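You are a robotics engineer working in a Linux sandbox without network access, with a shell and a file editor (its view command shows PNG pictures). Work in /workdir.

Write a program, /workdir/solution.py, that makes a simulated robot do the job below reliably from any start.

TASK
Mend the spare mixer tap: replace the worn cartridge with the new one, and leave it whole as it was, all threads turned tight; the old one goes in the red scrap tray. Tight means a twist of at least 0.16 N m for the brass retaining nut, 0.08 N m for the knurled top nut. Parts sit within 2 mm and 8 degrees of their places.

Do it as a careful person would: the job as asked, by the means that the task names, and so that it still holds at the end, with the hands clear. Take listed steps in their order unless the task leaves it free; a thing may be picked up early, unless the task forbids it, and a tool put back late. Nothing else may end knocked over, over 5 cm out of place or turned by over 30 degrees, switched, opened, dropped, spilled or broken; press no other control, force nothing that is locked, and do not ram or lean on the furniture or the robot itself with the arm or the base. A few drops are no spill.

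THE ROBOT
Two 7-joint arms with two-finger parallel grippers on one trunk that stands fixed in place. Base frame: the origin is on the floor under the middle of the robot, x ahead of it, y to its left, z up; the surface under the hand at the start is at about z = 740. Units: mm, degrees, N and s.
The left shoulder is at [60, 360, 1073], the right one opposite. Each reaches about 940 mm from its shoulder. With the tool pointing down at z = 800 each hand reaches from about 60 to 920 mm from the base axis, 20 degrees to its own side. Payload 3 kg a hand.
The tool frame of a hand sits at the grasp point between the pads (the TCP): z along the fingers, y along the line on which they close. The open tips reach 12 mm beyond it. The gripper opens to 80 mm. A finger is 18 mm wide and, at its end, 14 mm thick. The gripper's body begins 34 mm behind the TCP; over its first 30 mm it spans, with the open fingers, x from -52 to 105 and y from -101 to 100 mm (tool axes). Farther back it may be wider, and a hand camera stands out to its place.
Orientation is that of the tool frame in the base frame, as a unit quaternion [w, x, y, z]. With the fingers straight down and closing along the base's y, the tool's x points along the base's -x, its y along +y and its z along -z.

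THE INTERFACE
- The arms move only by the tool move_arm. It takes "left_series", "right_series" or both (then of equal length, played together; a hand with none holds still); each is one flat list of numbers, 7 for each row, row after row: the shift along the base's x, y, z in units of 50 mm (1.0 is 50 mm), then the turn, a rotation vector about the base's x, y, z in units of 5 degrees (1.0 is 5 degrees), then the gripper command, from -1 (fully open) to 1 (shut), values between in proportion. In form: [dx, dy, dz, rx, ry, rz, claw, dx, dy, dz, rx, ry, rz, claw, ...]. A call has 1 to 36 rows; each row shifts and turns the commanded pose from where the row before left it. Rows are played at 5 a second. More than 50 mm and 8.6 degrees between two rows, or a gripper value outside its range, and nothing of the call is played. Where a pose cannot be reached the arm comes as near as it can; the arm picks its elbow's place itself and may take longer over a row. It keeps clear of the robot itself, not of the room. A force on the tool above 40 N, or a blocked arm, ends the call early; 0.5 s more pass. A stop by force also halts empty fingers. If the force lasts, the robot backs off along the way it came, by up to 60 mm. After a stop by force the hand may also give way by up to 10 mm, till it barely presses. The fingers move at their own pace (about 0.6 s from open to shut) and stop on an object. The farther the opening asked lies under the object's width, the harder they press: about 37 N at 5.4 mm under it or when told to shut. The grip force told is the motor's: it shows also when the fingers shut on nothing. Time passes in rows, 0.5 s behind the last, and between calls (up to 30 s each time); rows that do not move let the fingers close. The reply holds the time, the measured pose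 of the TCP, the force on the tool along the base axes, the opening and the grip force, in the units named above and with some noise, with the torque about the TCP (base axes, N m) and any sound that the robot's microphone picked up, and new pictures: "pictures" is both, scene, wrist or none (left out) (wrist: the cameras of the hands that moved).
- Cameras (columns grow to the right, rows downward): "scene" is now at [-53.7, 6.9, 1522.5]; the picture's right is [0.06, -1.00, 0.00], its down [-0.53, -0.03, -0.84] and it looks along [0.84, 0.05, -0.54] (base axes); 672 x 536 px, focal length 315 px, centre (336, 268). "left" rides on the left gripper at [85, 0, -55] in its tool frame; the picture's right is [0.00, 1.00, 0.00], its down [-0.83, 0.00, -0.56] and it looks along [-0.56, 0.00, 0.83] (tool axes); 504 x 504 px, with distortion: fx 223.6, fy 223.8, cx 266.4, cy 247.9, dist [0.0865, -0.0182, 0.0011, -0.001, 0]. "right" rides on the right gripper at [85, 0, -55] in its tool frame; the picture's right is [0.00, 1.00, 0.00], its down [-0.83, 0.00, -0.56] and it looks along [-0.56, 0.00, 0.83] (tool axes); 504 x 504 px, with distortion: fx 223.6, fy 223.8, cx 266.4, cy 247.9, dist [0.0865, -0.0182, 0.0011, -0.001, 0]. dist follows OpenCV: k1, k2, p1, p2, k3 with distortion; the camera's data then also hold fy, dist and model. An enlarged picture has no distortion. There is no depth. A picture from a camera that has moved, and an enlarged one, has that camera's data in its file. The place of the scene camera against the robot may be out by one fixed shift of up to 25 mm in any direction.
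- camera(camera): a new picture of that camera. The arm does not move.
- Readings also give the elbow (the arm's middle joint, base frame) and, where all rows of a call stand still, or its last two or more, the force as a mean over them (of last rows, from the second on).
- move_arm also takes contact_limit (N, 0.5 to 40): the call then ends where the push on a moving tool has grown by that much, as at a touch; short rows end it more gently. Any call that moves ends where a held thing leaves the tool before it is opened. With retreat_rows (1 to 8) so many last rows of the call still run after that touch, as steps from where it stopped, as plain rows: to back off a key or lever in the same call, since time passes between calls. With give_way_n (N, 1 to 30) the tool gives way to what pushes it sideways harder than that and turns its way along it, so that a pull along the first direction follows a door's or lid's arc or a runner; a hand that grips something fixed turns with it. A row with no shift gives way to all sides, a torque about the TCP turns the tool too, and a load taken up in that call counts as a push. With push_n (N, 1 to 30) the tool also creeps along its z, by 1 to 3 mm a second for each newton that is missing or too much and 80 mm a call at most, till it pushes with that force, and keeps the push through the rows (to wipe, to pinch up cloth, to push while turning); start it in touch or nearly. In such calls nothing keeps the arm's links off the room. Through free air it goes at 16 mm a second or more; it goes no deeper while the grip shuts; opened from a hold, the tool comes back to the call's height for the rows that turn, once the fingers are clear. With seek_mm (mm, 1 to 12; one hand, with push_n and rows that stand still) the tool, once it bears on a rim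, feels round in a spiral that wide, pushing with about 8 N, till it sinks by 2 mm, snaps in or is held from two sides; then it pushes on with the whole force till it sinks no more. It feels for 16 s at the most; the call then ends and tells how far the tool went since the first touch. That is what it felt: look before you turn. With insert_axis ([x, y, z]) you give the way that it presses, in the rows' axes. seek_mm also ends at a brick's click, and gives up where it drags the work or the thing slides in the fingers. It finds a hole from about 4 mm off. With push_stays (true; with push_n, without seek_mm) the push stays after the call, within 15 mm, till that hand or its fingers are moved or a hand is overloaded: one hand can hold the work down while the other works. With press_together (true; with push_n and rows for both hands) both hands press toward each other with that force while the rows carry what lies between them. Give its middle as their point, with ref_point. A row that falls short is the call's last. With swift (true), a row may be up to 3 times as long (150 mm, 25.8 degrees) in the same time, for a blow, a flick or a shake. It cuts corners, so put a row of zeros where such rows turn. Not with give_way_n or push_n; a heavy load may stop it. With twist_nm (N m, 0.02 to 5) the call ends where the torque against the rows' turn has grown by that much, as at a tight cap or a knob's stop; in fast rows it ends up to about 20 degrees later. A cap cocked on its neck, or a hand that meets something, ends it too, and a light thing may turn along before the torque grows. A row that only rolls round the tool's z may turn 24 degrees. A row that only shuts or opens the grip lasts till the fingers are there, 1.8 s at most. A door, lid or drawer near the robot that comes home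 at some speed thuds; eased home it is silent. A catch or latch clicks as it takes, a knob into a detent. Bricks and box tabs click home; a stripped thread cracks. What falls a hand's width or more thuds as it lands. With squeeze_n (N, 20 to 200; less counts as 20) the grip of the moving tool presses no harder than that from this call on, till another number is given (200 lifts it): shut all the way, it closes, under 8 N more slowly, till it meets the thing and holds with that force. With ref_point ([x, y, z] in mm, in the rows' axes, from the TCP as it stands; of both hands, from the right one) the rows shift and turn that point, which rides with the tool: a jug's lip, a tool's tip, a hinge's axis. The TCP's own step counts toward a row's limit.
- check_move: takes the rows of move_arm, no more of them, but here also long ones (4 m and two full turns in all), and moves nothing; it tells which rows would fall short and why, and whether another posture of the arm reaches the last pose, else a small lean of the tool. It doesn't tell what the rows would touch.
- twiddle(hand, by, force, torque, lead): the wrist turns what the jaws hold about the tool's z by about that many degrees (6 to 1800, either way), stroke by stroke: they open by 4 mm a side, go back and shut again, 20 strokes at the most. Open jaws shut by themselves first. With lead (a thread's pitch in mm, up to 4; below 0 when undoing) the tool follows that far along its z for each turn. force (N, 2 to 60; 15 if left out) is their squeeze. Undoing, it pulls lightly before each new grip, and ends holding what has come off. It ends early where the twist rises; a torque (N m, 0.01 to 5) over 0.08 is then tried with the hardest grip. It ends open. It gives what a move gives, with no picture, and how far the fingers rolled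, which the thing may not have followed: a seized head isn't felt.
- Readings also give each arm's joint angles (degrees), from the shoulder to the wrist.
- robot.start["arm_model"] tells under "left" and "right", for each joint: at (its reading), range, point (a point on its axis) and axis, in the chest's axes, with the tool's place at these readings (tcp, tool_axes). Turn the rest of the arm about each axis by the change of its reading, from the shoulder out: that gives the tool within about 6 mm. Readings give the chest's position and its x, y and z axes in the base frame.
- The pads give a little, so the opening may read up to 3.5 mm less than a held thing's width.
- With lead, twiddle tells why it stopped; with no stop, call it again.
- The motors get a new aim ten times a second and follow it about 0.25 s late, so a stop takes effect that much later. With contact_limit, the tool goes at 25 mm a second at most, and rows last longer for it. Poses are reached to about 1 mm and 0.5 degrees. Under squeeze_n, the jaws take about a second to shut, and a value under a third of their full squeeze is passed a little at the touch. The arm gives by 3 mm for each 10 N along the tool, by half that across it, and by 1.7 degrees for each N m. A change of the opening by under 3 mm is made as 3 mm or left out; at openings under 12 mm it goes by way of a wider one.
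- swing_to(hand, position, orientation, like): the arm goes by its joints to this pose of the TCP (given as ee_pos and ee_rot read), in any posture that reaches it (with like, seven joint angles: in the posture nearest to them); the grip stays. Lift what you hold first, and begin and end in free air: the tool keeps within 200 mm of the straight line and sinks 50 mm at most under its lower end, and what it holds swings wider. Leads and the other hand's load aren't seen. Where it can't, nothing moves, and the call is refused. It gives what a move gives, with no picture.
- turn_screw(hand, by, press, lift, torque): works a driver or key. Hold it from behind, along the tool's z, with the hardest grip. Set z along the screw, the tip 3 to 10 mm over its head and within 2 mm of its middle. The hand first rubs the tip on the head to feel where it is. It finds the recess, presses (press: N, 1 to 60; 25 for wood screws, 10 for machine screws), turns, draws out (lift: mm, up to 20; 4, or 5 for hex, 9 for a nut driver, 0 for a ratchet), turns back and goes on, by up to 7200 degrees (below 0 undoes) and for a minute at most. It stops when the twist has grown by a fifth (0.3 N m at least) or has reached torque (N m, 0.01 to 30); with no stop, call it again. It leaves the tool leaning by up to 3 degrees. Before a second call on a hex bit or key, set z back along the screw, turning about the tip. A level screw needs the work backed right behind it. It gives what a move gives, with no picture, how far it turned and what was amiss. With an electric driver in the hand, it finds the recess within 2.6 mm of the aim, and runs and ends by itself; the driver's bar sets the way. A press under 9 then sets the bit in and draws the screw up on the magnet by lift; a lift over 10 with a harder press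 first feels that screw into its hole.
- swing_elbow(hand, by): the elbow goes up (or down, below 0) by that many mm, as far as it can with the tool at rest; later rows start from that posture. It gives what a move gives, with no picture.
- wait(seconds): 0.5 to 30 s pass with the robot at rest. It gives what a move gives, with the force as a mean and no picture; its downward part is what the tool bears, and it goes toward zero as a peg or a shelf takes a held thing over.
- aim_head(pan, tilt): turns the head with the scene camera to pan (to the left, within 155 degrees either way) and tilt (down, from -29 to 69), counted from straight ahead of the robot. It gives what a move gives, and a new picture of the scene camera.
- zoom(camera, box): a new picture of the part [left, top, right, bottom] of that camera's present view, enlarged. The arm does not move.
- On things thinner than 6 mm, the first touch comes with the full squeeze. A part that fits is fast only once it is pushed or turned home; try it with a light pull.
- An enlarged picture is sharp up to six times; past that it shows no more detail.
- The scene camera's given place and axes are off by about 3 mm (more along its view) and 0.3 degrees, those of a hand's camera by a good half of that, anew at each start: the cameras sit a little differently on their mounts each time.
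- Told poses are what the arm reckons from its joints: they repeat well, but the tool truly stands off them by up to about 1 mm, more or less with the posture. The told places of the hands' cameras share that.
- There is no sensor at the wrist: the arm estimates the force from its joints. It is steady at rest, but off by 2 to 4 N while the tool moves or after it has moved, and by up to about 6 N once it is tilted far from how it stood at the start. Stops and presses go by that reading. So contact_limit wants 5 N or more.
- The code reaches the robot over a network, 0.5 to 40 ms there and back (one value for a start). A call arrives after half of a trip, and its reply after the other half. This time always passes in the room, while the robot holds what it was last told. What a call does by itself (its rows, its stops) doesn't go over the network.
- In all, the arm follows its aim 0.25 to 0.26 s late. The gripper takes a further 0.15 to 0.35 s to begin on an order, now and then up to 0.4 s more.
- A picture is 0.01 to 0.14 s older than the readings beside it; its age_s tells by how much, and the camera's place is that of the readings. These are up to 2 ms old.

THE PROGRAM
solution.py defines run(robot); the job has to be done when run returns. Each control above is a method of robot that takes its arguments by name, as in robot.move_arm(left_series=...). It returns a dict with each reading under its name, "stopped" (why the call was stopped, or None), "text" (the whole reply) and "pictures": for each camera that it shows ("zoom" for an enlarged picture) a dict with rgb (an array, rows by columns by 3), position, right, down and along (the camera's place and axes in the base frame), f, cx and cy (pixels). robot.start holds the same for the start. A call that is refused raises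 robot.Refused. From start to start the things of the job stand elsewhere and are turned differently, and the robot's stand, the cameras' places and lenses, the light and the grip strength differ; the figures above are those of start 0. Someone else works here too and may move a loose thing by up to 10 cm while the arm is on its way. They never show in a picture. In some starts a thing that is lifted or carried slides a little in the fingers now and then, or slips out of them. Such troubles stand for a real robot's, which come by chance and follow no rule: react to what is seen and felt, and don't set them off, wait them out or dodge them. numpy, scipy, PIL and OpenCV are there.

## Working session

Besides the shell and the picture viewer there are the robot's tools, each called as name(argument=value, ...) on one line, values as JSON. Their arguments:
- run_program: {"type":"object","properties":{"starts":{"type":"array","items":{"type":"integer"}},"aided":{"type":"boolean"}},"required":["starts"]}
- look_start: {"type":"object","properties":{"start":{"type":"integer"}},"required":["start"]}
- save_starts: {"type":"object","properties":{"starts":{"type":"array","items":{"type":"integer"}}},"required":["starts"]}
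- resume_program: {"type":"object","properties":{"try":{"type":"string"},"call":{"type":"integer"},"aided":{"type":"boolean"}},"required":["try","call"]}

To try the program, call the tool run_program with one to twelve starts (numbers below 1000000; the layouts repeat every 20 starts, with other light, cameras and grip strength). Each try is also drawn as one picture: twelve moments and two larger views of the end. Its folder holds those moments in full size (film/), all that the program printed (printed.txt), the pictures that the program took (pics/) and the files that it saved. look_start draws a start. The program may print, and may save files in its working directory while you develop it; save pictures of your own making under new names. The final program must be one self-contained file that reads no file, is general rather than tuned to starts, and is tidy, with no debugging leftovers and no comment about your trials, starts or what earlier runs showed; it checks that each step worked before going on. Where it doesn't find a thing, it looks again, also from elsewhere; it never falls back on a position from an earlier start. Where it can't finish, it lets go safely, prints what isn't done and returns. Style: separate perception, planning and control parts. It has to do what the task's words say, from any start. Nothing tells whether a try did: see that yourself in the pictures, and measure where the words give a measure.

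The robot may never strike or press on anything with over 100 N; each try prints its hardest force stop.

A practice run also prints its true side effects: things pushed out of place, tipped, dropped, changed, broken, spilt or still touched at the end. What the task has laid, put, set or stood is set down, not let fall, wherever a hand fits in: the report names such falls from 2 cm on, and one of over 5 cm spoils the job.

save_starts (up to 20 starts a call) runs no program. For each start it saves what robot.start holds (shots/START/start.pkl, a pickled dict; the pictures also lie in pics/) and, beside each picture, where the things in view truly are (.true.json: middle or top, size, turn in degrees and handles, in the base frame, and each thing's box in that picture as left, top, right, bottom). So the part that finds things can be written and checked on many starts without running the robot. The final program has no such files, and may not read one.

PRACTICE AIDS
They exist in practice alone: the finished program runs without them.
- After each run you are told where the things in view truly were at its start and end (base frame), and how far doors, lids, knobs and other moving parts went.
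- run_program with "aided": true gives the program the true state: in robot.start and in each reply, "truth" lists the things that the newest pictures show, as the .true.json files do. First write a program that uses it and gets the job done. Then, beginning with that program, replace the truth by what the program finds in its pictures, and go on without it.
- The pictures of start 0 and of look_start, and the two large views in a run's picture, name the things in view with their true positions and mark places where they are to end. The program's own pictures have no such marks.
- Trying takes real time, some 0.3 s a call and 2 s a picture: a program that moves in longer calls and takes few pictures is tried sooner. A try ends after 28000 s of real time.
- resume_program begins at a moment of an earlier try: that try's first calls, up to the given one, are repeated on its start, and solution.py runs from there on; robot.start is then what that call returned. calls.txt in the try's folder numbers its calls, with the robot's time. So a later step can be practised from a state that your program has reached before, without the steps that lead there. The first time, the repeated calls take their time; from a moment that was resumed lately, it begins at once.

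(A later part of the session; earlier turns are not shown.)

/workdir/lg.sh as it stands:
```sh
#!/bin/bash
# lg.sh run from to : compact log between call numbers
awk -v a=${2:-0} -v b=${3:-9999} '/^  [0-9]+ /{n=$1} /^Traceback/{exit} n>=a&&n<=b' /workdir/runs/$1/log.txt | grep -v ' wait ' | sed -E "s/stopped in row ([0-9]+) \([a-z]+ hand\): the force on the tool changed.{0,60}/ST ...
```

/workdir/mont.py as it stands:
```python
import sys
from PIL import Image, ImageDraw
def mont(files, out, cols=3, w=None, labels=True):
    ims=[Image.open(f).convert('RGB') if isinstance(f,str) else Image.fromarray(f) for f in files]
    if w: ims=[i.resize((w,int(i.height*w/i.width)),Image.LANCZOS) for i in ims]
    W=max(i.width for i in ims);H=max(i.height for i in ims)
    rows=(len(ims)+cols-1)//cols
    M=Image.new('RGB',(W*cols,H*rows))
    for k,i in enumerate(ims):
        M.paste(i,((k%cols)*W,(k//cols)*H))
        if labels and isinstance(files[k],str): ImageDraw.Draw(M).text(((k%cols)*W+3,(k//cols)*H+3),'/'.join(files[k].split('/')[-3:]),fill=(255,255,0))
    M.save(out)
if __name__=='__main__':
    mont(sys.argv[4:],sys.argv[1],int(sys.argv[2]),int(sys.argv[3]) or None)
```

```bash
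cd /workdir; grep -v '^  [0-9]\|^    #' runs/032_start26/log.txt | cut -c1-170 | sed -n '25,200p'
```

```text
   = seat worn cartridge [ 0.02  0.03 86.28] yaw 0.1 tilt 0.0 tap [753.46  75.33 738.31] yaw -0.4 tilt 0.0
> set_down left 
! set_down left  the worn cartridge slipped out of the fingers
> free_hands 
> hunt worn cartridge
   = examined [ 530.29 -100.57  753.31] 0.54 [ 546.88 -139.03  757.29] yaw 107.7 tilt 90.0 90
   = examined [474.77 -14.48 753.31] 0.24 [476.38 -36.35 746.81] yaw -41.6 tilt 61.7 118
   = examined [753.42 742.47 753.31] 0.24 [737.1  731.58 819.43] yaw -3.0 tilt 0.0 180
   = examined [633.72 724.39 753.31] 0.22 [643.63 693.4  739.42] yaw -172.3 tilt 46.3 134
   = examined [ 552.8  -147.6   773.31] 0.37 [ 534.62 -101.67  757.53] yaw -72.4 tilt 89.3 89
   = examined [552.72 -42.96 773.31] 0.26 [545.48 -42.07 765.18] yaw -31.0 tilt 28.3 152
   = examined [554.08  91.76 773.31] 0.21 [547.83  83.62 766.63] yaw 106.9 tilt 28.1 152
   = examined [753.17  30.33 773.31] 0.02 [740.61  30.86 743.37] yaw -75.1 tilt 89.7 90
> scrap worn cartridge
> pick_up worn cartridge  
   = grip right [532.01 -92.34 761.3 ] yaw -72.4 tilt 1.0 spin, lean [100. -90.] open 44.8
   = grip right [532.04 -92.99 761.11] yaw -72.2 tilt 1.0 spin, lean [100. -90.] open 44.8
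> find_tray right
> set_down right 
   = held worn cartridge [-50.29   0.06   4.19] [ 77.59 -63.18 -77.65]
> find_tray right
> install new cartridge
> pick_up new cartridge  
   = grip left [755.85 346.08 801.02] yaw 5.6 tilt 0.0 spin, lean [-0.  0.] open 44.8
   = grip left [755.14 346.9  799.29] yaw 5.7 tilt 0.0 spin, lean [-0.  0.] open 44.8
   = held new cartridge [-0.2  -0.09 57.3 ] [-0.13 -0.48 -3.53]
   = put [ 3.35 -0.12 15.34]
! install new cartridge the new cartridge does not go on
> free_hands 
> install new cartridge
> take_off new cartridge
   = seat new cartridge [ -1.47  -0.06 102.95] yaw -2.5 tilt 5.9 tap [753.54  75.5  738.33] yaw -0.4 tilt 0.0
   = held new cartridge [-0.79 -0.03 56.28] [-0.13 -0.73  2.58]
   = put [ 2.89 -1.17 14.23]
! install new cartridge the new cartridge does not go on
> free_hands 
> install new cartridge
> take_off new cartridge
   = seat new cartridge [ -1.53   0.34 101.72] yaw -2.4 tilt 5.4 tap [753.6   75.57 738.3 ] yaw -0.4 tilt 0.0
   = held new cartridge [-1.8  -0.24 55.69] [-0.28 -1.62  0.1 ]
   = put [ 0.45 -0.22  2.12]
   = seat new cartridge [-0.42 -0.16 88.44] yaw -4.6 tilt 0.5 tap [753.59  75.56 738.46] yaw -0.4 tilt 0.0
> install brass nut
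> pick_up brass nut  
   = grip left [554.08  91.76 758.87] yaw -0.3 tilt 0.0 spin, lean [0. 0.] open 57.5
   = grip left [554.15  91.74 758.94] yaw -0.2 tilt 0.0 spin, lean [0. 0.] open 57.5
   = held brass nut [ 0.95  0.01 19.5 ] [-0.11  0.02 -0.22]
   = put [ 0.1  -0.09  4.62]
   = seat brass nut [ -0.17  -0.04 123.08] yaw -0.7 tilt 0.0 tap [753.51  75.56 738.38] yaw -0.5 tilt 0.0
> install dome cover
> pick_up dome cover  
   = grip left [554.83 302.18 752.54] yaw -0.3 tilt 0.0 spin, lean [0. 0.] open 68.0
   = grip left [555.05 302.   752.21] yaw -0.5 tilt 0.0 spin, lean [0. 0.] open 68.0
   = held dome cover [-0.02  0.03 13.21] [-0.11 -1.05 -0.19]
   = put [ 0.06 -0.1   0.05]
   = seat dome cover [  0.11  -0.01 127.91] yaw -0.3 tilt 0.0 tap [753.46  75.6  738.23] yaw -0.5 tilt 0.0
> install lever
> pick_up lever  
   = grip left [552.72 -42.96 752.95] yaw -0.9 tilt 0.0 spin, lean [ 0. -0.] open 61.5
   = grip left [552.26 -42.93 752.94] yaw -9.1 tilt 0.0 spin, lean [ 0. -0.] open 61.5
   = held lever [-0.03  0.03 14.11] [-0.09 -0.5   1.03]
   = put [ 0.27 -0.23  7.35]
! install lever the lever does not go on
> free_hands 
   = held lever [ 0.12  0.04 14.05] [-0.09  0.19  1.73]
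> install lever
   = held lever [ 0.08  0.02 14.08] [-0.09  0.15  1.95]
   = put [-0.11 -0.16  7.27]
! install lever the lever does not go on
> free_hands 
   = held lever [ 0.09  0.04 14.06] [-0.09  0.17  1.97]
> install lever
   = held lever [ 0.09  0.02 14.07] [-0.09  0.17  2.04]
   = put [ 0.22 -0.09  7.2 ]
! install lever the lever does not go on
> free_hands 
   = held lever [ 0.07  0.04 14.06] [-0.09  0.11  1.97]
> set_down left 
   = held lever [-0.02  0.05 14.12] [-0.09 -0.02  2.19]
> install lever
> pick_up lever  
   = grip left [553.42 -42.94 752.88] yaw 2.0 tilt 0.0 spin, lean [ 0. -0.] open 61.5
   = grip left [553.49 -43.34 752.85] yaw 2.0 tilt 0.0 spin, lean [-0. -0.] open 61.5
   = held lever [ 0.11  0.02 13.17] [-0.12 -0.25 -0.59]
   = put [ 0.2  -0.19  7.22]
! install lever the lever does not go on
> free_hands 
   = held lever [ 0.12  0.01 13.15] [-0.12 -0.22 -0.53]
> install lever
   = held lever [ 0.16  0.01 13.14] [-0.12 -0.19 -0.58]
   = put [ 0.17 -0.25  7.42]
! install lever the lever does not go on
> free_hands 
   = held lever [ 0.17  0.01 13.13] [-0.12 -0.04 -0.55]
> install lever
   = held lever [ 0.2   0.01 13.12] [-0.12 -0.01 -0.61]
   = put [-0.05 -0.14  7.15]
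! install lever the lever does not go on
> free_hands 
   = held lever [ 0.18  0.01 13.13] [-0.12  0.04 -0.42]
> set_down left 
   = held lever [ 0.06  0.03 13.21] [-0.12 -0.06  0.09]
> install lever
> pick_up lever  
   = grip left [553.05 -43.94 752.79] yaw -0.0 tilt 0.0 spin, lean [-0. -0.] open 61.5
   = grip left [553.31 -43.99 752.62] yaw 0.3 tilt 0.0 spin, lean [-0. -0.] open 61.5
   = held lever [-0.23  0.06 13.64] [ 0.   -2.46  0.45]
   = put [-0.11 -0.08  0.44]
   = seat lever [  0.78  -0.31 148.24] yaw -1.2 tilt 5.0 tap [753.68  75.44 737.9 ] yaw -0.3 tilt 0.0
> install top nut
> pick_up top nut  
   = grip left [554.28 197.57 753.4 ] yaw -0.1 tilt 0.0 spin, lean [0. 0.] open 42.6
   = grip left [553.09 197.4  753.76] yaw -0.2 tilt 0.0 spin, lean [0. 0.] open 42.6
   = held top nut [-0.11  0.02 15.39] [-0.   -0.86  0.05]
   = put [0.82 0.07 2.95]
   = seat top nut [ -0.3   -0.02 161.35] yaw 0.3 tilt 0.0 tap [753.78  75.42 737.86] yaw -0.3 tilt 0.0
> stand_clear 
```

View /workdir/runs/032_start26/film.png

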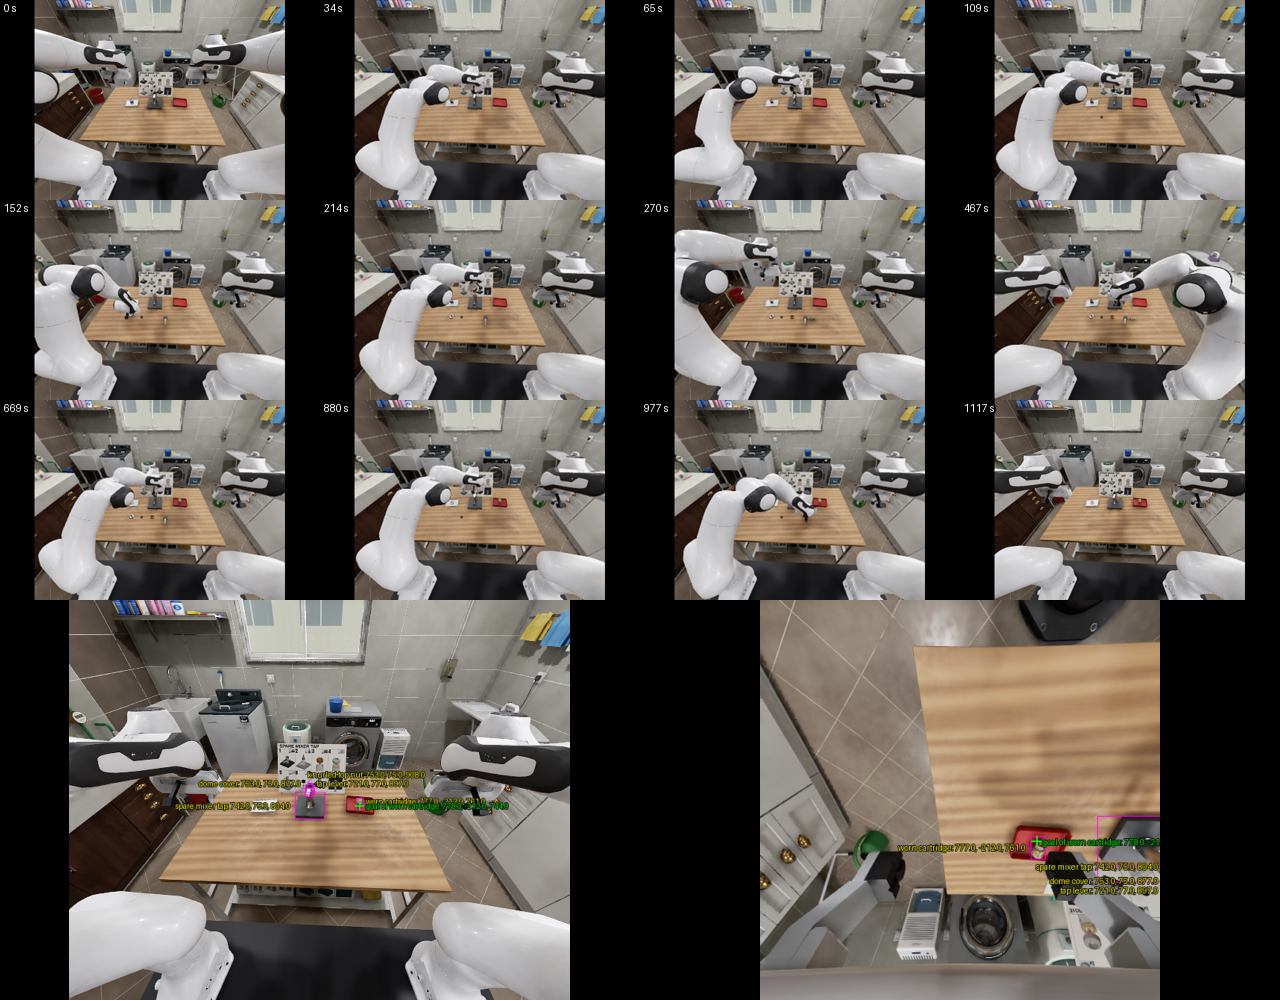

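```bash
cd /workdir && grep -n "= put\|does not go" runs/032_start26/log.txt | head -8; W=220 ./lg.sh 032_start26 | awk '/> install new/{c++} c>=1 && /> install brass/{exit} c>=1' | head -120
```

```text
328:   = put [ 3.35 -0.12 15.34]
329:! install new cartridge the new cartridge does not go on
360:   = put [ 2.89 -1.17 14.23]
361:! install new cartridge the new cartridge does not go on
391:   = put [ 0.45 -0.22  2.12]
420:   = put [ 0.1  -0.09  4.62]
461:   = put [ 0.06 -0.1   0.05]
493:   = put [ 0.27 -0.23  7.35]
> install new cartridge
> pick_up new cartridge 
 257 r n9 t 603.4 [420.9 -420.9 1090.1] yaw 0.0 tilt 0.3 q7 -8.7 F [-0.8, -1.0, 1.4] Tz 0.08 w 65.5 g 0.0 
 = grip left [755.85 346.08 801.02] yaw 5.6 tilt 0.0 spin, lean [-0. 0.] open 44.8
 259 l n9 t 606.5 [756.1 345.9 861.1] yaw 5.3 tilt 0.4 q7 1.7 F [0.4, -0.9, 0.6] Tz 0.2 w 65.5 g 0.1 
 #261 fit_part<measure_loose score 0.74 [755.14 346.9 743.79] yaw 5.7 tilt 0.0 
 = grip left [755.14 346.9 799.29] yaw 5.7 tilt 0.0 spin, lean [-0. 0.] open 44.8
 263 l n2 t 609.9 [754.8 346. 844.9] yaw 5.8 tilt 0.2 q7 2.4 F [0.3, 0.2, -0.2] Tz 0.08 w 44.5 g 0.0 
 265 l n12 cl: 10 t 613.8 [754.8 346.3 800. ] yaw 5.8 tilt 0.2 q7 2.1 F [0.3, 0.2, 0.6] Tz 0.13 w 44.5 g 0.1 
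 266 l n1 squeeze_n: 200 t 614.9 [754.8 346.4 800. ] yaw 5.8 tilt 0.2 q7 2.1 F [0.4, -0.1, 0.7] Tz 0.11 w 24.9 g 33.9 
 267 l n13 cl: 15 t 618.0 [755.2 346.2 821.9] yaw 5.8 tilt 0.3 q7 2.3 F [0.8, -1.2, -0.6] Tz 0.04 w 24.9 g 34.0 
 268 l n14 t 621.3 [753.2 74.3 943.3] yaw -0.1 tilt 0.3 q7 21.1 F [0.4, 0.0, -0.3] Tz -0.01 w 24.4 g 34.2 
 #270 measure_stand<find_tap score 0.84 [753.48 75.84 738.5 ] yaw -0.3 tilt 0.0 
 #271 held_pose<check_load score 0.80 [752.9 73.96 885.7 ] yaw -3.6 tilt 0.5 
 = held new cartridge [-0.2 -0.09 57.3 ] [-0.13 -0.48 -3.53]
 272 l n1 t 623.2 [754.6 76.2 942.8] yaw 2.8 tilt 0.5 q7 23.2 F [0.7, 0.2, -0.9] Tz 0.1 w 24.4 g 34.2 
 274 l n10 cl: 12 t 626.7 [753.5 75.5 913.4] yaw 3.2 tilt 0.6 q7 23.0 F [0.8, -0.3, 0.2] Tz 0.12 w 24.4 g 34.7 
 275 l n36 cl: 32 t 632.1 [757. 75.3 897.8] yaw 3.4 tilt 0.2 q7 23.2 F [-4.2, 0.9, 2.8] Tz 0.15 w 24.4 g 34.6 [STOPF 24
 276 l n36 cl: 32 t 636.8 [757.1 75.3 897.5] yaw 3.3 tilt 0.2 q7 23.1 F [-3.1, 0.2, 2.8] Tz 0.13 w 24.4 g 34.0 [STOPF 21
 = put [3.35 -0.12 15.34]
! install new cartridge the new cartridge does not go on
> free_hands 
 277 r n1 t 638.7 [419.2 -420.4 1089.9] yaw 0.0 tilt 0.3 q7 -8.7 F [1.0, 0.6, 0.8] Tz 0.04 w 79.5 g 0.0 
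 278 l n16 cl: 10 t 640.4 [757.1 75.3 897.5] yaw 3.3 tilt 0.1 q7 23.2 F [-1.3, -1.3, -1.2] Tz 0.18 w 24.4 g 33.8 [STOPF 6
 279 l n3 t 641.9 [754.3 75.9 943.2] yaw 3.3 tilt 0.1 q7 23.4 F [-0.1, -1.3, -0.2] Tz -0.09 w 40.3 g 0.0 
> install new cartridge
> take_off new cartridge
 280 l n2 t 643.4 [754.4 75.7 942.5] yaw -0.5 tilt 0.1 q7 19.9 F [0.6, -0.3, -1.1] Tz 0.13 w 66.4 g 0.1 
 #282 measure_stand<find_tap score 0.58 [753.76 75.61 738.25] yaw -0.4 tilt 0.0 
 #282 measure_stand<find_tap score 0.57 [753.7 75.6 738.29] yaw -0.4 tilt 0.0 
 #283 measure_neck<inspect score 0.45 [753.65 75.56 738.69] yaw -0.4 tilt 0.0 
 #283 fit_part<<genexpr> score 0.31 [753.23 75.48 828.44] yaw 2.0 tilt 0.0 
 #283 fit_part<<genexpr> score 0.61 [756.39 75.44 841.78] yaw -2.0 tilt 0.0 
 = seat new cartridge [-1.47 -0.06 102.95] yaw -2.5 tilt 5.9 tap [753.54 75.5 738.33] yaw -0.4 tilt 0.0
 284 l n2 t 646.5 [762.7 75.4 942.9] yaw -3.1 tilt 5.8 q7 16.7 F [0.4, -0.4, 0.1] Tz -0.03 w 44.5 g 0.0 
 286 l n12 cl: 10 t 650.4 [757.6 75. 896.8] yaw -3.1 tilt 5.8 q7 16.6 F [1.3, 0.3, 0.9] Tz 0.22 w 44.5 g 0.0 
 287 l n1 squeeze_n: 200 t 652.2 [757.6 75.1 896.7] yaw -3.1 tilt 6.1 q7 16.6 F [0.6, 0.4, 2.4] Tz 0.09 w 24.9 g 34.3 
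 288 l n20 cl: 21 t 656.7 [758.2 75.2 942.1] yaw -3.1 tilt 6.1 q7 16.8 F [1.2, 0.4, -1.5] Tz 0.0 w 24.9 g 33.9 
 289 l n1 t 657.4 [753.8 75.4 942.5] yaw -0.5 tilt 0.2 q7 20.2 F [0.6, -0.8, -0.8] Tz 0.07 w 24.9 g 33.9 
 #291 measure_stand<find_tap score 0.85 [753.7 75.73 738.16] yaw -0.4 tilt 0.0 
 #292 held_pose<check_load score 0.70 [754.48 75.59 886.02] yaw 2.1 tilt 0.6 
 #293 held_pose<check_load score 0.70 [754.73 75.84 885.57] yaw -0.7 tilt 0.7 
 = held new cartridge [-0.79 -0.03 56.28] [-0.13 -0.73 2.58]
 294 l n1 t 659.6 [753.9 75.3 941.7] yaw -2.8 tilt 0.7 q7 17.9 F [0.0, 0.0, -0.7] Tz -0.02 w 24.9 g 33.9 
 296 l n10 cl: 12 t 663.1 [753.7 75.6 913. ] yaw -3.2 tilt 0.6 q7 17.4 F [0.8, -0.5, 1.1] Tz 0.3 w 24.9 g 33.9 
 297 l n36 cl: 32 t 668.8 [756.3 74.5 895.5] yaw -3.1 tilt 0.2 q7 17.4 F [-3.7, 1.1, 3.0] Tz 0.16 w 24.9 g 34.0 [STOPF 26
 298 l n36 cl: 32 t 673.4 [756.4 74.3 895.3] yaw -3.1 tilt 0.3 q7 17.5 F [-4.9, 2.4, 3.5] Tz 0.07 w 24.9 g 34.2 [STOPF 21
 = put [2.89 -1.17 14.23]
! install new cartridge the new cartridge does not go on
> free_hands 
 299 r n1 t 674.1 [419.3 -420.5 1090.3] yaw 0.0 tilt 0.3 q7 -8.7 F [0.9, 0.8, -0.1] Tz 0.07 w 79.5 g 0.0 
 300 l n16 cl: 10 t 675.9 [756.4 74.3 895.3] yaw -3.1 tilt 0.3 q7 17.5 F [-1.9, 1.2, -1.9] Tz 0.08 w 24.9 g 34.4 [STOPF 6
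 301 l n4 t 677.7 [754.3 75.9 942.9] yaw -2.6 tilt 0.6 q7 18.1 F [1.4, 0.4, 0.4] Tz 0.06 w 40.9 g 0.0 
> install new cartridge
> take_off new cartridge
 302 l n2 t 679.2 [754.4 75.8 943.2] yaw -0.5 tilt 0.2 q7 20.1 F [0.7, -0.5, -0.3] Tz 0.16 w 65.8 g 0.1 
 #304 measure_stand<find_tap score 0.58 [753.65 75.61 738.35] yaw -0.4 tilt 0.0 
 #304 measure_stand<find_tap score 0.58 [753.65 75.61 738.35] yaw -0.4 tilt 0.0 
 #305 measure_neck<inspect score 0.43 [753.5 75.56 738.83] yaw -0.4 tilt 0.0 
 #305 fit_part<<genexpr> score 0.23 [755.42 74.77 824.87] yaw -3.8 tilt 0.0 
 #305 fit_part<<genexpr> score 0.52 [755.68 74.62 840.64] yaw -0.1 tilt 0.0 
 = seat new cartridge [-1.53 0.34 101.72] yaw -2.4 tilt 5.4 tap [753.6 75.57 738.3 ] yaw -0.4 tilt 0.0
 306 l n2 t 682.1 [761.5 72.8 942.6] yaw -2.9 tilt 5.7 q7 18.1 F [-0.2, -0.3, -0.3] Tz -0.01 w 44.8 g 0.0 
 308 l n12 cl: 10 t 686.0 [756.7 73.7 894.8] yaw -2.7 tilt 5.7 q7 18.2 F [1.1, 0.1, 0.7] Tz 0.16 w 44.8 g 0.1 
 309 l n1 squeeze_n: 200 t 687.1 [756.7 74. 894.5] yaw -2.7 tilt 5.7 q7 18.2 F [0.5, -0.4, 0.2] Tz 0.19 w 24.9 g 34.4 
 310 l n20 cl: 21 t 691.7 [757.4 74.3 942.1] yaw -2.7 tilt 5.4 q7 18.3 F [0.7, -0.4, -0.9] Tz 0.1 w 24.9 g 34.2 
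 311 l n1 t 692.4 [753.7 76.1 941.8] yaw -0.5 tilt 0.0 q7 20.4 F [0.7, -0.4, -0.6] Tz 0.09 w 24.9 g 33.9 
 #313 measure_stand<find_tap score 0.82 [753.51 75.5 738.55] yaw -0.5 tilt 0.0 
 #314 held_pose<check_load score 0.79 [755.5 75.54 886.51] yaw -0.4 tilt 1.6 
 = held new cartridge [-1.8 -0.24 55.69] [-0.28 -1.62 0.1 ]
 315 l n1 t 694.3 [753. 75.8 942.5] yaw -0.5 tilt 1.7 q7 20.4 F [1.2, -0.1, -0.6] Tz 0.11 w 24.9 g 34.3 
 317 l n10 cl: 12 t 697.8 [753. 75.6 911.5] yaw -0.5 tilt 1.7 q7 20.3 F [0.7, -0.8, -0.5] Tz 0.22 w 24.4 g 33.9 
 318 l n36 cl: 32 t 703.5 [755.4 75.4 892.8] yaw -0.3 tilt 1.1 q7 20.4 F [3.4, -0.8, 0.5] Tz 0.18 w 24.4 g 33.8 [STOPF 26
 319 l n36 cl: 32 t 710.2 [753.8 75.3 882.7] yaw -0.1 tilt 1.6 q7 20.3 F [4.2, -0.7, 1.2] Tz 0.28 w 24.4 g 34.1 [STOPF 31
 = put [0.45 -0.22 2.12]
 320 l n5 t 712.1 [751.5 75.6 941.7] yaw -0.5 tilt 2.3 q7 20.4 F [0.1, 0.5, -0.4] Tz 0.05 w 40.6 g 0.2 
 321 l n2 t 713.4 [751.6 76.2 942.5] yaw -0.9 tilt 0.9 q7 20.2 F [1.0, -0.2, 0.5] Tz 0.01 w 66.4 g 0.1 
 #323 measure_stand<find_tap score 0.66 [753.63 75.58 738.74] yaw -0.3 tilt 0.0 
 #324 measure_neck<inspect score 0.63 [753.48 75.52 738.74] yaw -0.4 tilt 0.0 
 #324 fit_part<<genexpr> score 0.85 [753.42 75.26 827.16] yaw -5.2 tilt 0.0 
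 = seat new cartridge [-0.42 -0.16 88.44] yaw -4.6 tilt 0.5 tap [753.59 75.56 738.46] yaw -0.4 tilt 0.0
```

```bash
cd /workdir && for d in runs/031_* runs/032_*; do echo == $d; W=200 ./lg.sh $(basename $d) | awk '/> install new/{c++} c>=1 && /> install brass/{exit} c>=1' | grep -E 'held new|cl: (32|12)|= put|= seat'; done
```

```text
== runs/031_start0
 = held new cartridge [-1.25 0.19 56.2 ] [0.12 -0.33 -4.65]
 225 l n10 cl: 12 t 356.1 [822.8 118.9 913.2] yaw 1.0 tilt 0.4 q7 17.8 F [0.0, 0.0, -0.3] Tz 0.57 w 24.8 g 37.3 
 226 l n36 cl: 32 t 363.8 [824.6 118.2 880.1] yaw 1.1 tilt 0.5 q7 17.9 F [2.4, 1.2, 2.1] Tz 0.38 w 24.8 g 37.3 [STOPF 36
 = put [1.39 -0.06 -1.57]
 = seat new cartridge [-0.15 -0.12 86.68] yaw -2.4 tilt 0.0 tap [824.49 118.39 739.11] yaw -3.7 tilt 0.0
== runs/031_start2
 = held new cartridge [-0.69 0.12 54.93] [0.1 -0.64 -1.58]
 228 l n11 cl: 12 t 351.6 [809.9 134.8 921.9] yaw -0.6 tilt 0.8 q7 15.4 F [0.2, 2.2, -0.6] Tz 0.21 w 24.9 g 33.9 
 229 l n36 cl: 32 t 358.8 [811.6 134.7 890.3] yaw -0.7 tilt 0.5 q7 15.3 F [-0.1, 2.1, 1.0] Tz -0.02 w 24.9 g 34.1 [STOPF 33
 = put [1.39 0.28 0.21]
 = seat new cartridge [-0.64 -0.31 87.49] yaw 1.3 tilt 2.0 tap [810.38 134.45 748.63] yaw -2.3 tilt 0.0
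== runs/032_start21
 = held new cartridge [-1.07 -0. 55.64] [0. -0.33 -1.6 ]
 205 l n10 cl: 12 t 324.1 [732.8 177.6 919.5] yaw 8.4 tilt 0.3 q7 18.5 F [0.1, 0.0, 0.7] Tz -0.03 w 24.8 g 35.4 
 206 l n36 cl: 32 t 331.5 [734.8 177.9 886.2] yaw 8.4 tilt 0.1 q7 18.1 F [3.3, -1.6, 0.0] Tz 0.04 w 24.8 g 34.9 [STOPF 34
 = put [2.04 -0.26 -1.28]
 = seat new cartridge [-0.36 -0.37 86.94] yaw 1.3 tilt 2.1 tap [733.54 178.21 745.39] yaw 6.4 tilt 0.0
== runs/032_start23
 = held new cartridge [-1.15 0.12 55.05] [0.11 -0.53 -0.29]
 206 l n11 cl: 12 t 324.0 [744.8 189.3 921.8] yaw -0.8 tilt 0.5 q7 8.5 F [2.2, -1.1, -1.7] Tz 0.26 w 24.8 g 39.3 
 207 l n36 cl: 32 t 331.3 [746.1 189. 890.2] yaw -0.8 tilt 0.1 q7 8.4 F [1.8, -0.7, 1.4] Tz 0.14 w 24.8 g 38.9 [STOPF 34
 = put [0.97 -0.63 -0.39]
 = seat new cartridge [0.36 -0.56 87.21] yaw 0.4 tilt 0.0 tap [745.8 189.55 749.1 ] yaw -1.0 tilt 0.0
== runs/032_start26
 = held new cartridge [-0.2 -0.09 57.3 ] [-0.13 -0.48 -3.53]
 274 l n10 cl: 12 t 626.7 [753.5 75.5 913.4] yaw 3.2 tilt 0.6 q7 23.0 F [0.8, -0.3, 0.2] Tz 0.12 w 24.4 g 34.7 
 275 l n36 cl: 32 t 632.1 [757. 75.3 897.8] yaw 3.4 tilt 0.2 q7 23.2 F [-4.2, 0.9, 2.8] Tz 0.15 w 24.4 g 34.6 [STOPF 24
 276 l n36 cl: 32 t 636.8 [757.1 75.3 897.5] yaw 3.3 tilt 0.2 q7 23.1 F [-3.1, 0.2, 2.8] Tz 0.13 w 24.4 g 34.0 [STOPF 21
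 = put [3.35 -0.12 15.34]
 = seat new cartridge [-1.47 -0.06 102.95] yaw -2.5 tilt 5.9 tap [753.54 75.5 738.33] yaw -0.4 tilt 0.0
 = held new cartridge [-0.79 -0.03 56.28] [-0.13 -0.73 2.58]
 296 l n10 cl: 12 t 663.1 [753.7 75.6 913. ] yaw -3.2 tilt 0.6 q7 17.4 F [0.8, -0.5, 1.1] Tz 0.3 w 24.9 g 33.9 
 297 l n36 cl: 32 t 668.8 [756.3 74.5 895.5] yaw -3.1 tilt 0.2 q7 17.4 F [-3.7, 1.1, 3.0] Tz 0.16 w 24.9 g 34.0 [STOPF 26
 298 l n36 cl: 32 t 673.4 [756.4 74.3 895.3] yaw -3.1 tilt 0.3 q7 17.5 F [-4.9, 2.4, 3.5] Tz 0.07 w 24.9 g 34.2 [STOPF 21
 = put [2.89 -1.17 14.23]
 = seat new cartridge [-1.53 0.34 101.72] yaw -2.4 tilt 5.4 tap [753.6 75.57 738.3 ] yaw -0.4 tilt 0.0
 = held new cartridge [-1.8 -0.24 55.69] [-0.28 -1.62 0.1 ]
 317 l n10 cl: 12 t 697.8 [753. 75.6 911.5] yaw -0.5 tilt 1.7 q7 20.3 F [0.7, -0.8, -0.5] Tz 0.22 w 24.4 g 33.9 
 318 l n36 cl: 32 t 703.5 [755.4 75.4 892.8] yaw -0.3 tilt 1.1 q7 20.4 F [3.4, -0.8, 0.5] Tz 0.18 w 24.4 g 33.8 [STOPF 26
 319 l n36 cl: 32 t 710.2 [753.8 75.3 882.7] yaw -0.1 tilt 1.6 q7 20.3 F [4.2, -0.7, 1.2] Tz 0.28 w 24.4 g 34.1 [STOPF 31
 = put [0.45 -0.22 2.12]
 = seat new cartridge [-0.42 -0.16 88.44] yaw -4.6 tilt 0.5 tap [753.59 75.56 738.46] yaw -0.4 tilt 0.0
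== runs/032_start27
 = held new cartridge [0.04 0.06 55.1 ] [-0.01 -0.32 0.13]
 206 l n11 cl: 12 t 317.4 [685.6 98.6 914.1] yaw -1.6 tilt 0.4 q7 17.6 F [-1.2, 1.7, -2.1] Tz 0.11 w 24.9 g 42.0 
 207 l n36 cl: 32 t 324.3 [685.6 98.9 882.9] yaw -1.5 tilt 0.2 q7 17.5 F [0.3, 2.6, -1.8] Tz 0.04 w 24.9 g 42.4 [STOPF 32
 = put [0.43 -0.6 0.05]
 = seat new cartridge [0.02 -0.58 87.11] yaw -0.0 tilt 0.0 tap [684.81 99.48 741.37] yaw -1.5 tilt 0.0
== runs/032_start28
 = held new cartridge [-0.92 -0.18 55.03] [-0.22 -0.4 -1.48]
 203 l n10 cl: 12 t 321.5 [697.8 70.8 903.1] yaw -1.4 tilt 0.4 q7 19.2 F [0.3, 0.3, -0.5] Tz 0.23 w 24.8 g 39.5 
 204 l n36 cl: 32 t 328.7 [699.2 69.9 871.1] yaw -1.4 tilt 0.1 q7 19.0 F [-0.8, 1.0, 1.3] Tz 0.2 w 24.8 g 39.1 [STOPF 33
 = put [1.21 -0.74 -0.54]
 = seat new cartridge [-0.07 -0.36 86.73] yaw 1.0 tilt 1.1 tap [698.5 70.63 730.21] yaw -2.7 tilt 0.0
== runs/032_start4
 = held new cartridge [-0.52 0.22 55.23] [0.12 -0.45 -1.54]
 211 l n11 cl: 12 t 333.3 [822.4 120.2 901.8] yaw -4.2 tilt 0.4 q7 11.6 F [1.0, -0.5, 1.1] Tz -0.02 w 24.9 g 32.2 
 212 l n36 cl: 32 t 340.6 [824.7 119.6 870.3] yaw -4.4 tilt 0.5 q7 11.5 F [5.0, -0.7, 2.8] Tz -0.28 w 24.9 g 32.1 [STOPF 34
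 = put [2.32 -0.22 -0.52]
 = seat new cartridge [-1.05 -0.41 87.81] yaw 0.5 tilt 2.2 tap [822.85 119.93 729.21] yaw -5.6 tilt 0.0
== runs/032_start40
 = held new cartridge [-0.7 0.26 55.26] [0.24 -0.83 -1.12]
 260 l n11 cl: 12 t 516.3 [823.6 117. 904.3] yaw -2.6 tilt 0.2 q7 10.5 F [-0.5, -1.2, 0.3] Tz -0.23 w 24.9 g 35.0 
 261 l n36 cl: 32 t 523.5 [824.9 116.4 872.7] yaw -2.6 tilt 0.3 q7 10.3 F [-4.1, -0.2, 3.6] Tz -0.07 w 24.9 g 34.7 [STOPF 33
 = put [1.37 -0.4 0.37]
 = seat new cartridge [-0.05 -0.24 87.4 ] yaw 0.6 tilt 0.0 tap [824.35 116.73 730.77] yaw -3.8 tilt 0.0
== runs/032_start42
 = held new cartridge [0.23 -0.09 55.14] [-0.09 -0.13 0.36]
 209 l n11 cl: 12 t 322.4 [810.3 135.1 919. ] yaw -2.5 tilt 0.1 q7 11.1 F [0.8, -0.1, -0.2] Tz -0.17 w 25.0 g 32.9 
 210 l n36 cl: 32 t 329.9 [812. 134.6 886.6] yaw -2.5 tilt 0.3 q7 11.0 F [-0.1, 1.5, 3.0] Tz -0.06 w 25.0 g 32.5 [STOPF 35
 = put [1.7 -0.19 -0.43]
 = seat new cartridge [-0.35 0.01 87.02] yaw 0.1 tilt 1.5 tap [809.97 134.8 745.57] yaw -2.0 tilt 0.0
== runs/032_start5
 = held new cartridge [-1.15 -0.18 54.44] [-0.13 -0.63 -3.25]
 206 l n11 cl: 12 t 331.2 [814.5 114. 920.5] yaw 1.6 tilt 0.5 q7 16.9 F [1.9, -2.3, 0.3] Tz -0.01 w 24.8 g 41.7 
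 207 l n36 cl: 32 t 338.6 [815.8 113.4 888.7] yaw 1.4 tilt 0.4 q7 16.9 F [-1.3, -1.2, 2.8] Tz -0.04 w 24.8 g 41.3 [STOPF 35
 = put [0.72 -0.39 0.09]
 = seat new cartridge [0.36 -0.35 87.54] yaw 3.0 tilt 0.0 tap [815.69 113.7 747.7 ] yaw -2.0 tilt 0.0
== runs/032_start9
 = held new cartridge [-0.26 0.26 55.16] [0.26 -0.17 -0.46]
 211 l n11 cl: 12 t 326.0 [702.1 306.1 908.1] yaw 5.0 tilt 0.5 q7 8.6 F [-0.3, -0.9, -0.5] Tz 0.26 w 24.7 g 41.0 
 212 l n36 cl: 32 t 332.8 [703.7 305.4 875.8] yaw 5.0 tilt 0.3 q7 8.7 F [-0.8, -0.9, 4.7] Tz 0.25 w 24.7 g 41.1 [STOPF 32
 = put [1.2 -0.23 -0.19]
 = seat new cartridge [0.44 0.03 87.1 ] yaw -0.1 tilt 0.0 tap [702.57 305.65 734.42] yaw 4.7 tilt 0.0
```

```bash
cd /workdir && ls runs/032_start26/ | grep -E 'o28[2-3]|o30[45]|o32[34]'; python3 mont.py tmp/m.png 3 500 runs/032_start26/o283_*.jpg runs/032_start26/o282_*.jpg runs/032_start26/o324_*.jpg; grep -E '^  (275|276|278|318|319) ' runs/032_start26/log.txt; python3 - <<E
import pickle
T=pickle.load(open('/workdir/runs/032_start26/tape.pkl','rb'))
for n in (275,276,278,318,319): print(n,[l for l in T[n][2]['text'].split('\n') if not l.startswith(('right','chest','head'))])
E
```

```text
o282_075.jpg
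o282_076.jpg
o283_077.jpg
o283_078.jpg
o283_079.jpg
o304_083.jpg
o304_084.jpg
o305_085.jpg
o305_086.jpg
o305_087.jpg
o323_090.jpg
o324_091.jpg
o324_092.jpg
  275 move l n36 {'contact_limit': 32} t 632.1 [757.   75.3 897.8] yaw 3.4 tilt 0.2 q7 23.2 F [-4.2, 0.9, 2.8] Tz 0.15 w 24.4 g 34.6 ['stopped in row 24 (left hand): the force on the tool changed by as much as was asked; the commanded pose now l']
  276 move l n36 {'contact_limit': 32} t 636.8 [757.1  75.3 897.5] yaw 3.3 tilt 0.2 q7 23.1 F [-3.1, 0.2, 2.8] Tz 0.13 w 24.4 g 34.0 ['stopped in row 21 (left hand): the force on the tool changed by as much as was asked; the commanded pose now l']
  278 move l n16 {'contact_limit': 10} t 640.4 [757.1  75.3 897.5] yaw 3.3 tilt 0.1 q7 23.2 F [-1.3, -1.3, -1.2] Tz 0.18 w 24.4 g 33.8 ['stopped in row 6 (left hand): the force on the tool changed by as much as was asked; the commanded pose now li']
  318 move l n36 {'contact_limit': 32} t 703.5 [755.4  75.4 892.8] yaw -0.3 tilt 1.1 q7 20.4 F [3.4, -0.8, 0.5] Tz 0.18 w 24.4 g 33.8 ['stopped in row 26 (left hand): the force on the tool changed by as much as was asked; the commanded pose now l']
  319 move l n36 {'contact_limit': 32} t 710.2 [753.8  75.3 882.7] yaw -0.1 tilt 1.6 q7 20.3 F [4.2, -0.7, 1.2] Tz 0.28 w 24.4 g 34.1 ['stopped in row 31 (left hand): the force on the tool changed by as much as was asked; the commanded pose now l']
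275 ['clock: 632.1', 'left_ee_pos: [757.0, 75.3, 897.8]', 'left_ee_rot: [0.002, -0.03, 1.0, 0.0]', 'left_ft_force: [-4.2, 0.9, 2.8]', 'left_torque: [0.11, 0.19, 0.15]', 'left_width: 24.4', 'left_grip_force: 34.6', 'left_joint angles: [26.3, 48.1, -6.0, 71.8, 5.1, 60.2, 23.2]', 'left_elbow: [324.1, 239.0, 1223.0]', "left joints allow a turn about the tool's z of: [250.0, -110.0]", "stopped in row 24 (left hand): the force on the tool changed by as much as was asked; the commanded pose now lies on the row's line, as far along as the tool got"]
276 ['clock: 636.8', 'left_ee_pos: [757.1, 75.3, 897.5]', 'left_ee_rot: [-0.001, -0.029, 1.0, -0.001]', 'left_ft_force: [-3.1, 0.2, 2.8]', 'left_torque: [0.33, 0.41, 0.13]', 'left_width: 24.4', 'left_grip_force: 34.0', 'left_joint angles: [26.1, 48.4, -5.8, 71.2, 5.1, 60.7, 23.1]', 'left_elbow: [325.1, 239.1, 1221.2]', "left joints allow a turn about the tool's z of: [250.0, -110.0]", "stopped in row 21 (left hand): the force on the tool changed by as much as was asked; the commanded pose now lies on the row's line, as far along as the tool got"]
278 ['clock: 640.4', 'left_ee_pos: [757.1, 75.3, 897.5]', 'left_ee_rot: [0.0, -0.029, 1.0, -0.001]', 'left_ft_force: [-1.3, -1.3, -1.2]', 'left_torque: [0.32, 0.38, 0.18]', 'left_width: 24.4', 'left_grip_force: 33.8', 'left_joint angles: [26.2, 48.3, -5.8, 71.5, 5.0, 60.4, 23.2]', 'left_elbow: [324.0, 238.7, 1222.0]', "left joints allow a turn about the tool's z of: [250.0, -110.0]", "stopped in row 6 (left hand): the force on the tool changed by as much as was asked; the commanded pose now lies on the row's line, as far along as the tool got"]
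318 ['clock: 703.5', 'left_ee_pos: [755.4, 75.4, 892.8]', 'left_ee_rot: [-0.009, 0.003, 1.0, 0.002]', 'left_ft_force: [3.4, -0.8, 0.5]', 'left_torque: [0.33, 0.15, 0.18]', 'left_width: 24.4', 'left_grip_force: 33.8', 'left_joint angles: [24.7, 49.0, -3.6, 70.6, 3.3, 61.6, 20.4]', 'left_elbow: [327.9, 243.0, 1217.9]', "left joints allow a turn about the tool's z of: [250.0, -110.0]", "stopped in row 26 (left hand): the force on the tool changed by as much as was asked; the commanded pose now lies on the row's line, as far along as the tool got"]
319 ['clock: 710.2', 'left_ee_pos: [753.8, 75.3, 882.7]', 'left_ee_rot: [-0.014, 0.001, 1.0, -0.001]', 'left_ft_force: [4.2, -0.7, 1.2]', 'left_torque: [0.22, 0.11, 0.28]', 'left_width: 24.4', 'left_grip_force: 34.1', 'left_joint angles: [24.4, 49.6, -3.3, 70.8, 3.6, 61.1, 20.3]', 'left_elbow: [330.0, 242.9, 1215.1]', "left joints allow a turn about the tool's z of: [250.0, -110.0]", "stopped in row 31 (left hand): the force on the tool changed by as much as was asked; the commanded pose now lies on the row's line, as far along as the tool got"]
```

View /workdir/tmp/m.png

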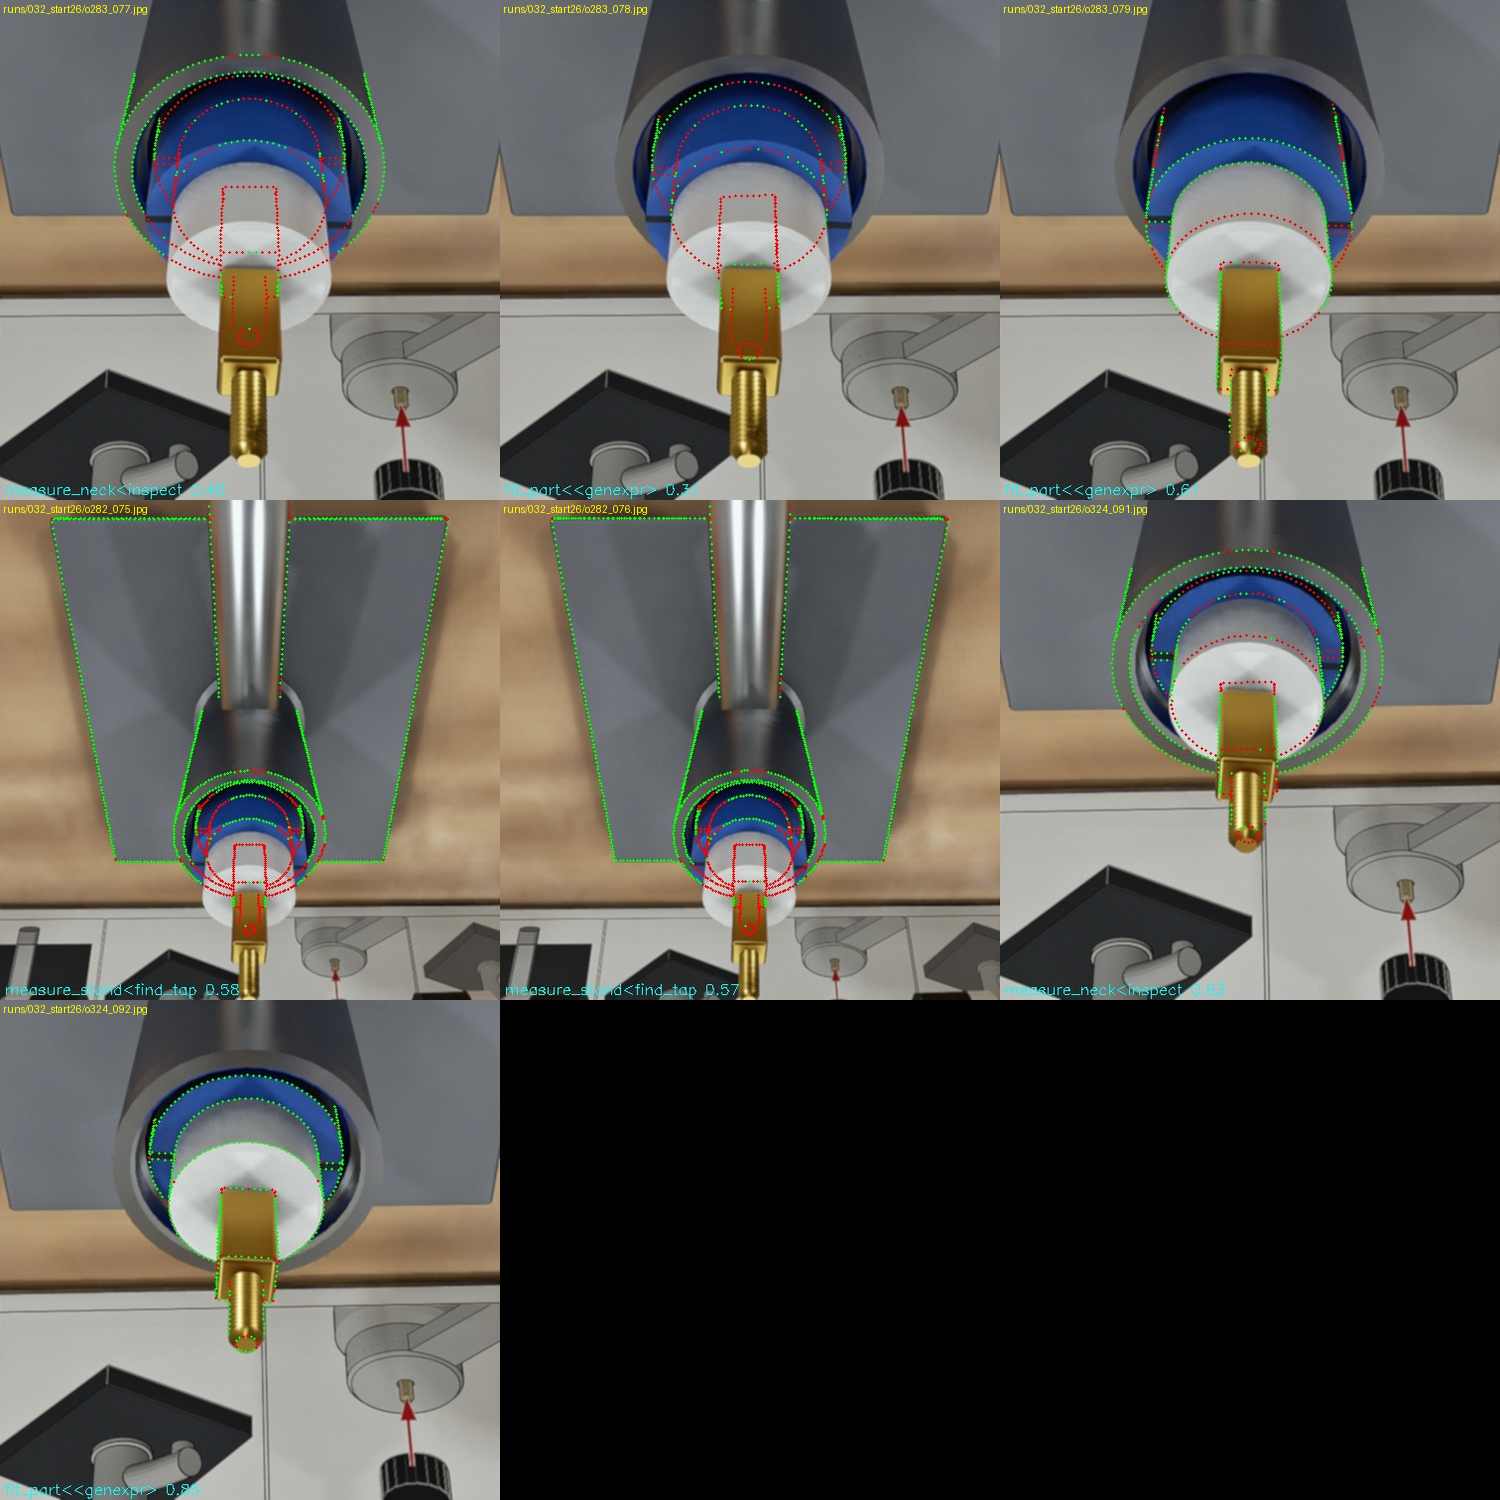

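```bash
cd /workdir && cat dev/tape.py dev/setup1.py; python3 mont.py tmp/m.png 3 500 runs/032_start26/o271_*.jpg runs/032_start26/o292_*.jpg runs/032_start26/o314_*.jpg $(ls runs/032_start5/o20[2-4]_*.jpg | tail -1) $(ls runs/031_start0/o22[2-3]_*.jpg | tail -1)  $(ls runs/032_start27/o20[2-4]_*.jpg | tail -1)
```

```text
"""views of a recorded run, with the calibrated mounts"""
from tune import *
import pickle
class FakeArm(Arm):
    def __init__(s,side,reply): s.side=side; s.reply=reply; s.load=None
def views(run):
    T=pickle.load(open(f'/workdir/runs/{run}/tape.pkl','rb')); last=T[0]; V={}; mount={}
    for h in('left','right'):
        l=T[0]['pictures'][h]; mount[h]=FakeArm(h,T[0]).pose.inverse()@Pose(l['position'],np.array([l[a] for a in('right','down','along')]).T)
    for n,(name,k,r) in enumerate(T[1:],1):
        if name!='zoom':
            if 'clock' in r: last=r
            continue
        h=k['camera']; a=FakeArm(h,last); z=dict(r['pictures']['zoom']); z['rgb']=cv2.imdecode(z['rgb'],1)
        v=View(z,a.pose@mount[h],Shape()); v.hand=a.pose; v.w=a.width; v.side=h; v.truth={t['name']:t for t in r.get('truth') or []}; v.n=n; V[n]=v
    for h in mount:
        vs=[v for v in V.values() if v.side==h]
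        f=search(vs[:2],pads_shape(vs[0].w),[vs[0].hand],[7*X,7*Y,7*Z],SHIFTS,.8); m=f.pose.inverse()@vs[0].camera
        for v in vs: v.camera=v.hand@m; v.blocker=Shape().join(gripper_shape(v.w),v.hand)
    return V
def _setup(robot):
    T0=pickle.load(open('/workdir/shots/1/start.pkl','rb')); now=robot.start; robot.start=T0; robot.tape[0]=T0; job=Job(robot); l,r=job.arms; b=job.bench
    for a in job.arms: a.reply=now; a.aim=a.pose
    l.opening=l.width; r.opening=r.width
    b.tap=upright([734.2,178.2,734.7],6.7); b.tray=upright([751,-114,734.5],-80.7); b.holder=upright([702.6,431.9,739.7],2.8); b.fitted.clear()
    b.loose.update({NEW:b.holder,WORN:upright([751,-114,738.5],7),TOP_NUT:upright([547.6,66.4,734.5],6.6),LEVER:upright([537.1,139.7,734.7],6.6),DOME:upright([523.9,259,734.6],6.7),BRASS_NUT:upright([555,-8.8,735],7.2)})
    job.levels={86.5:821.2,123:857.7,128.5:862.7,147:881.3,161:895.2}
    return job
```

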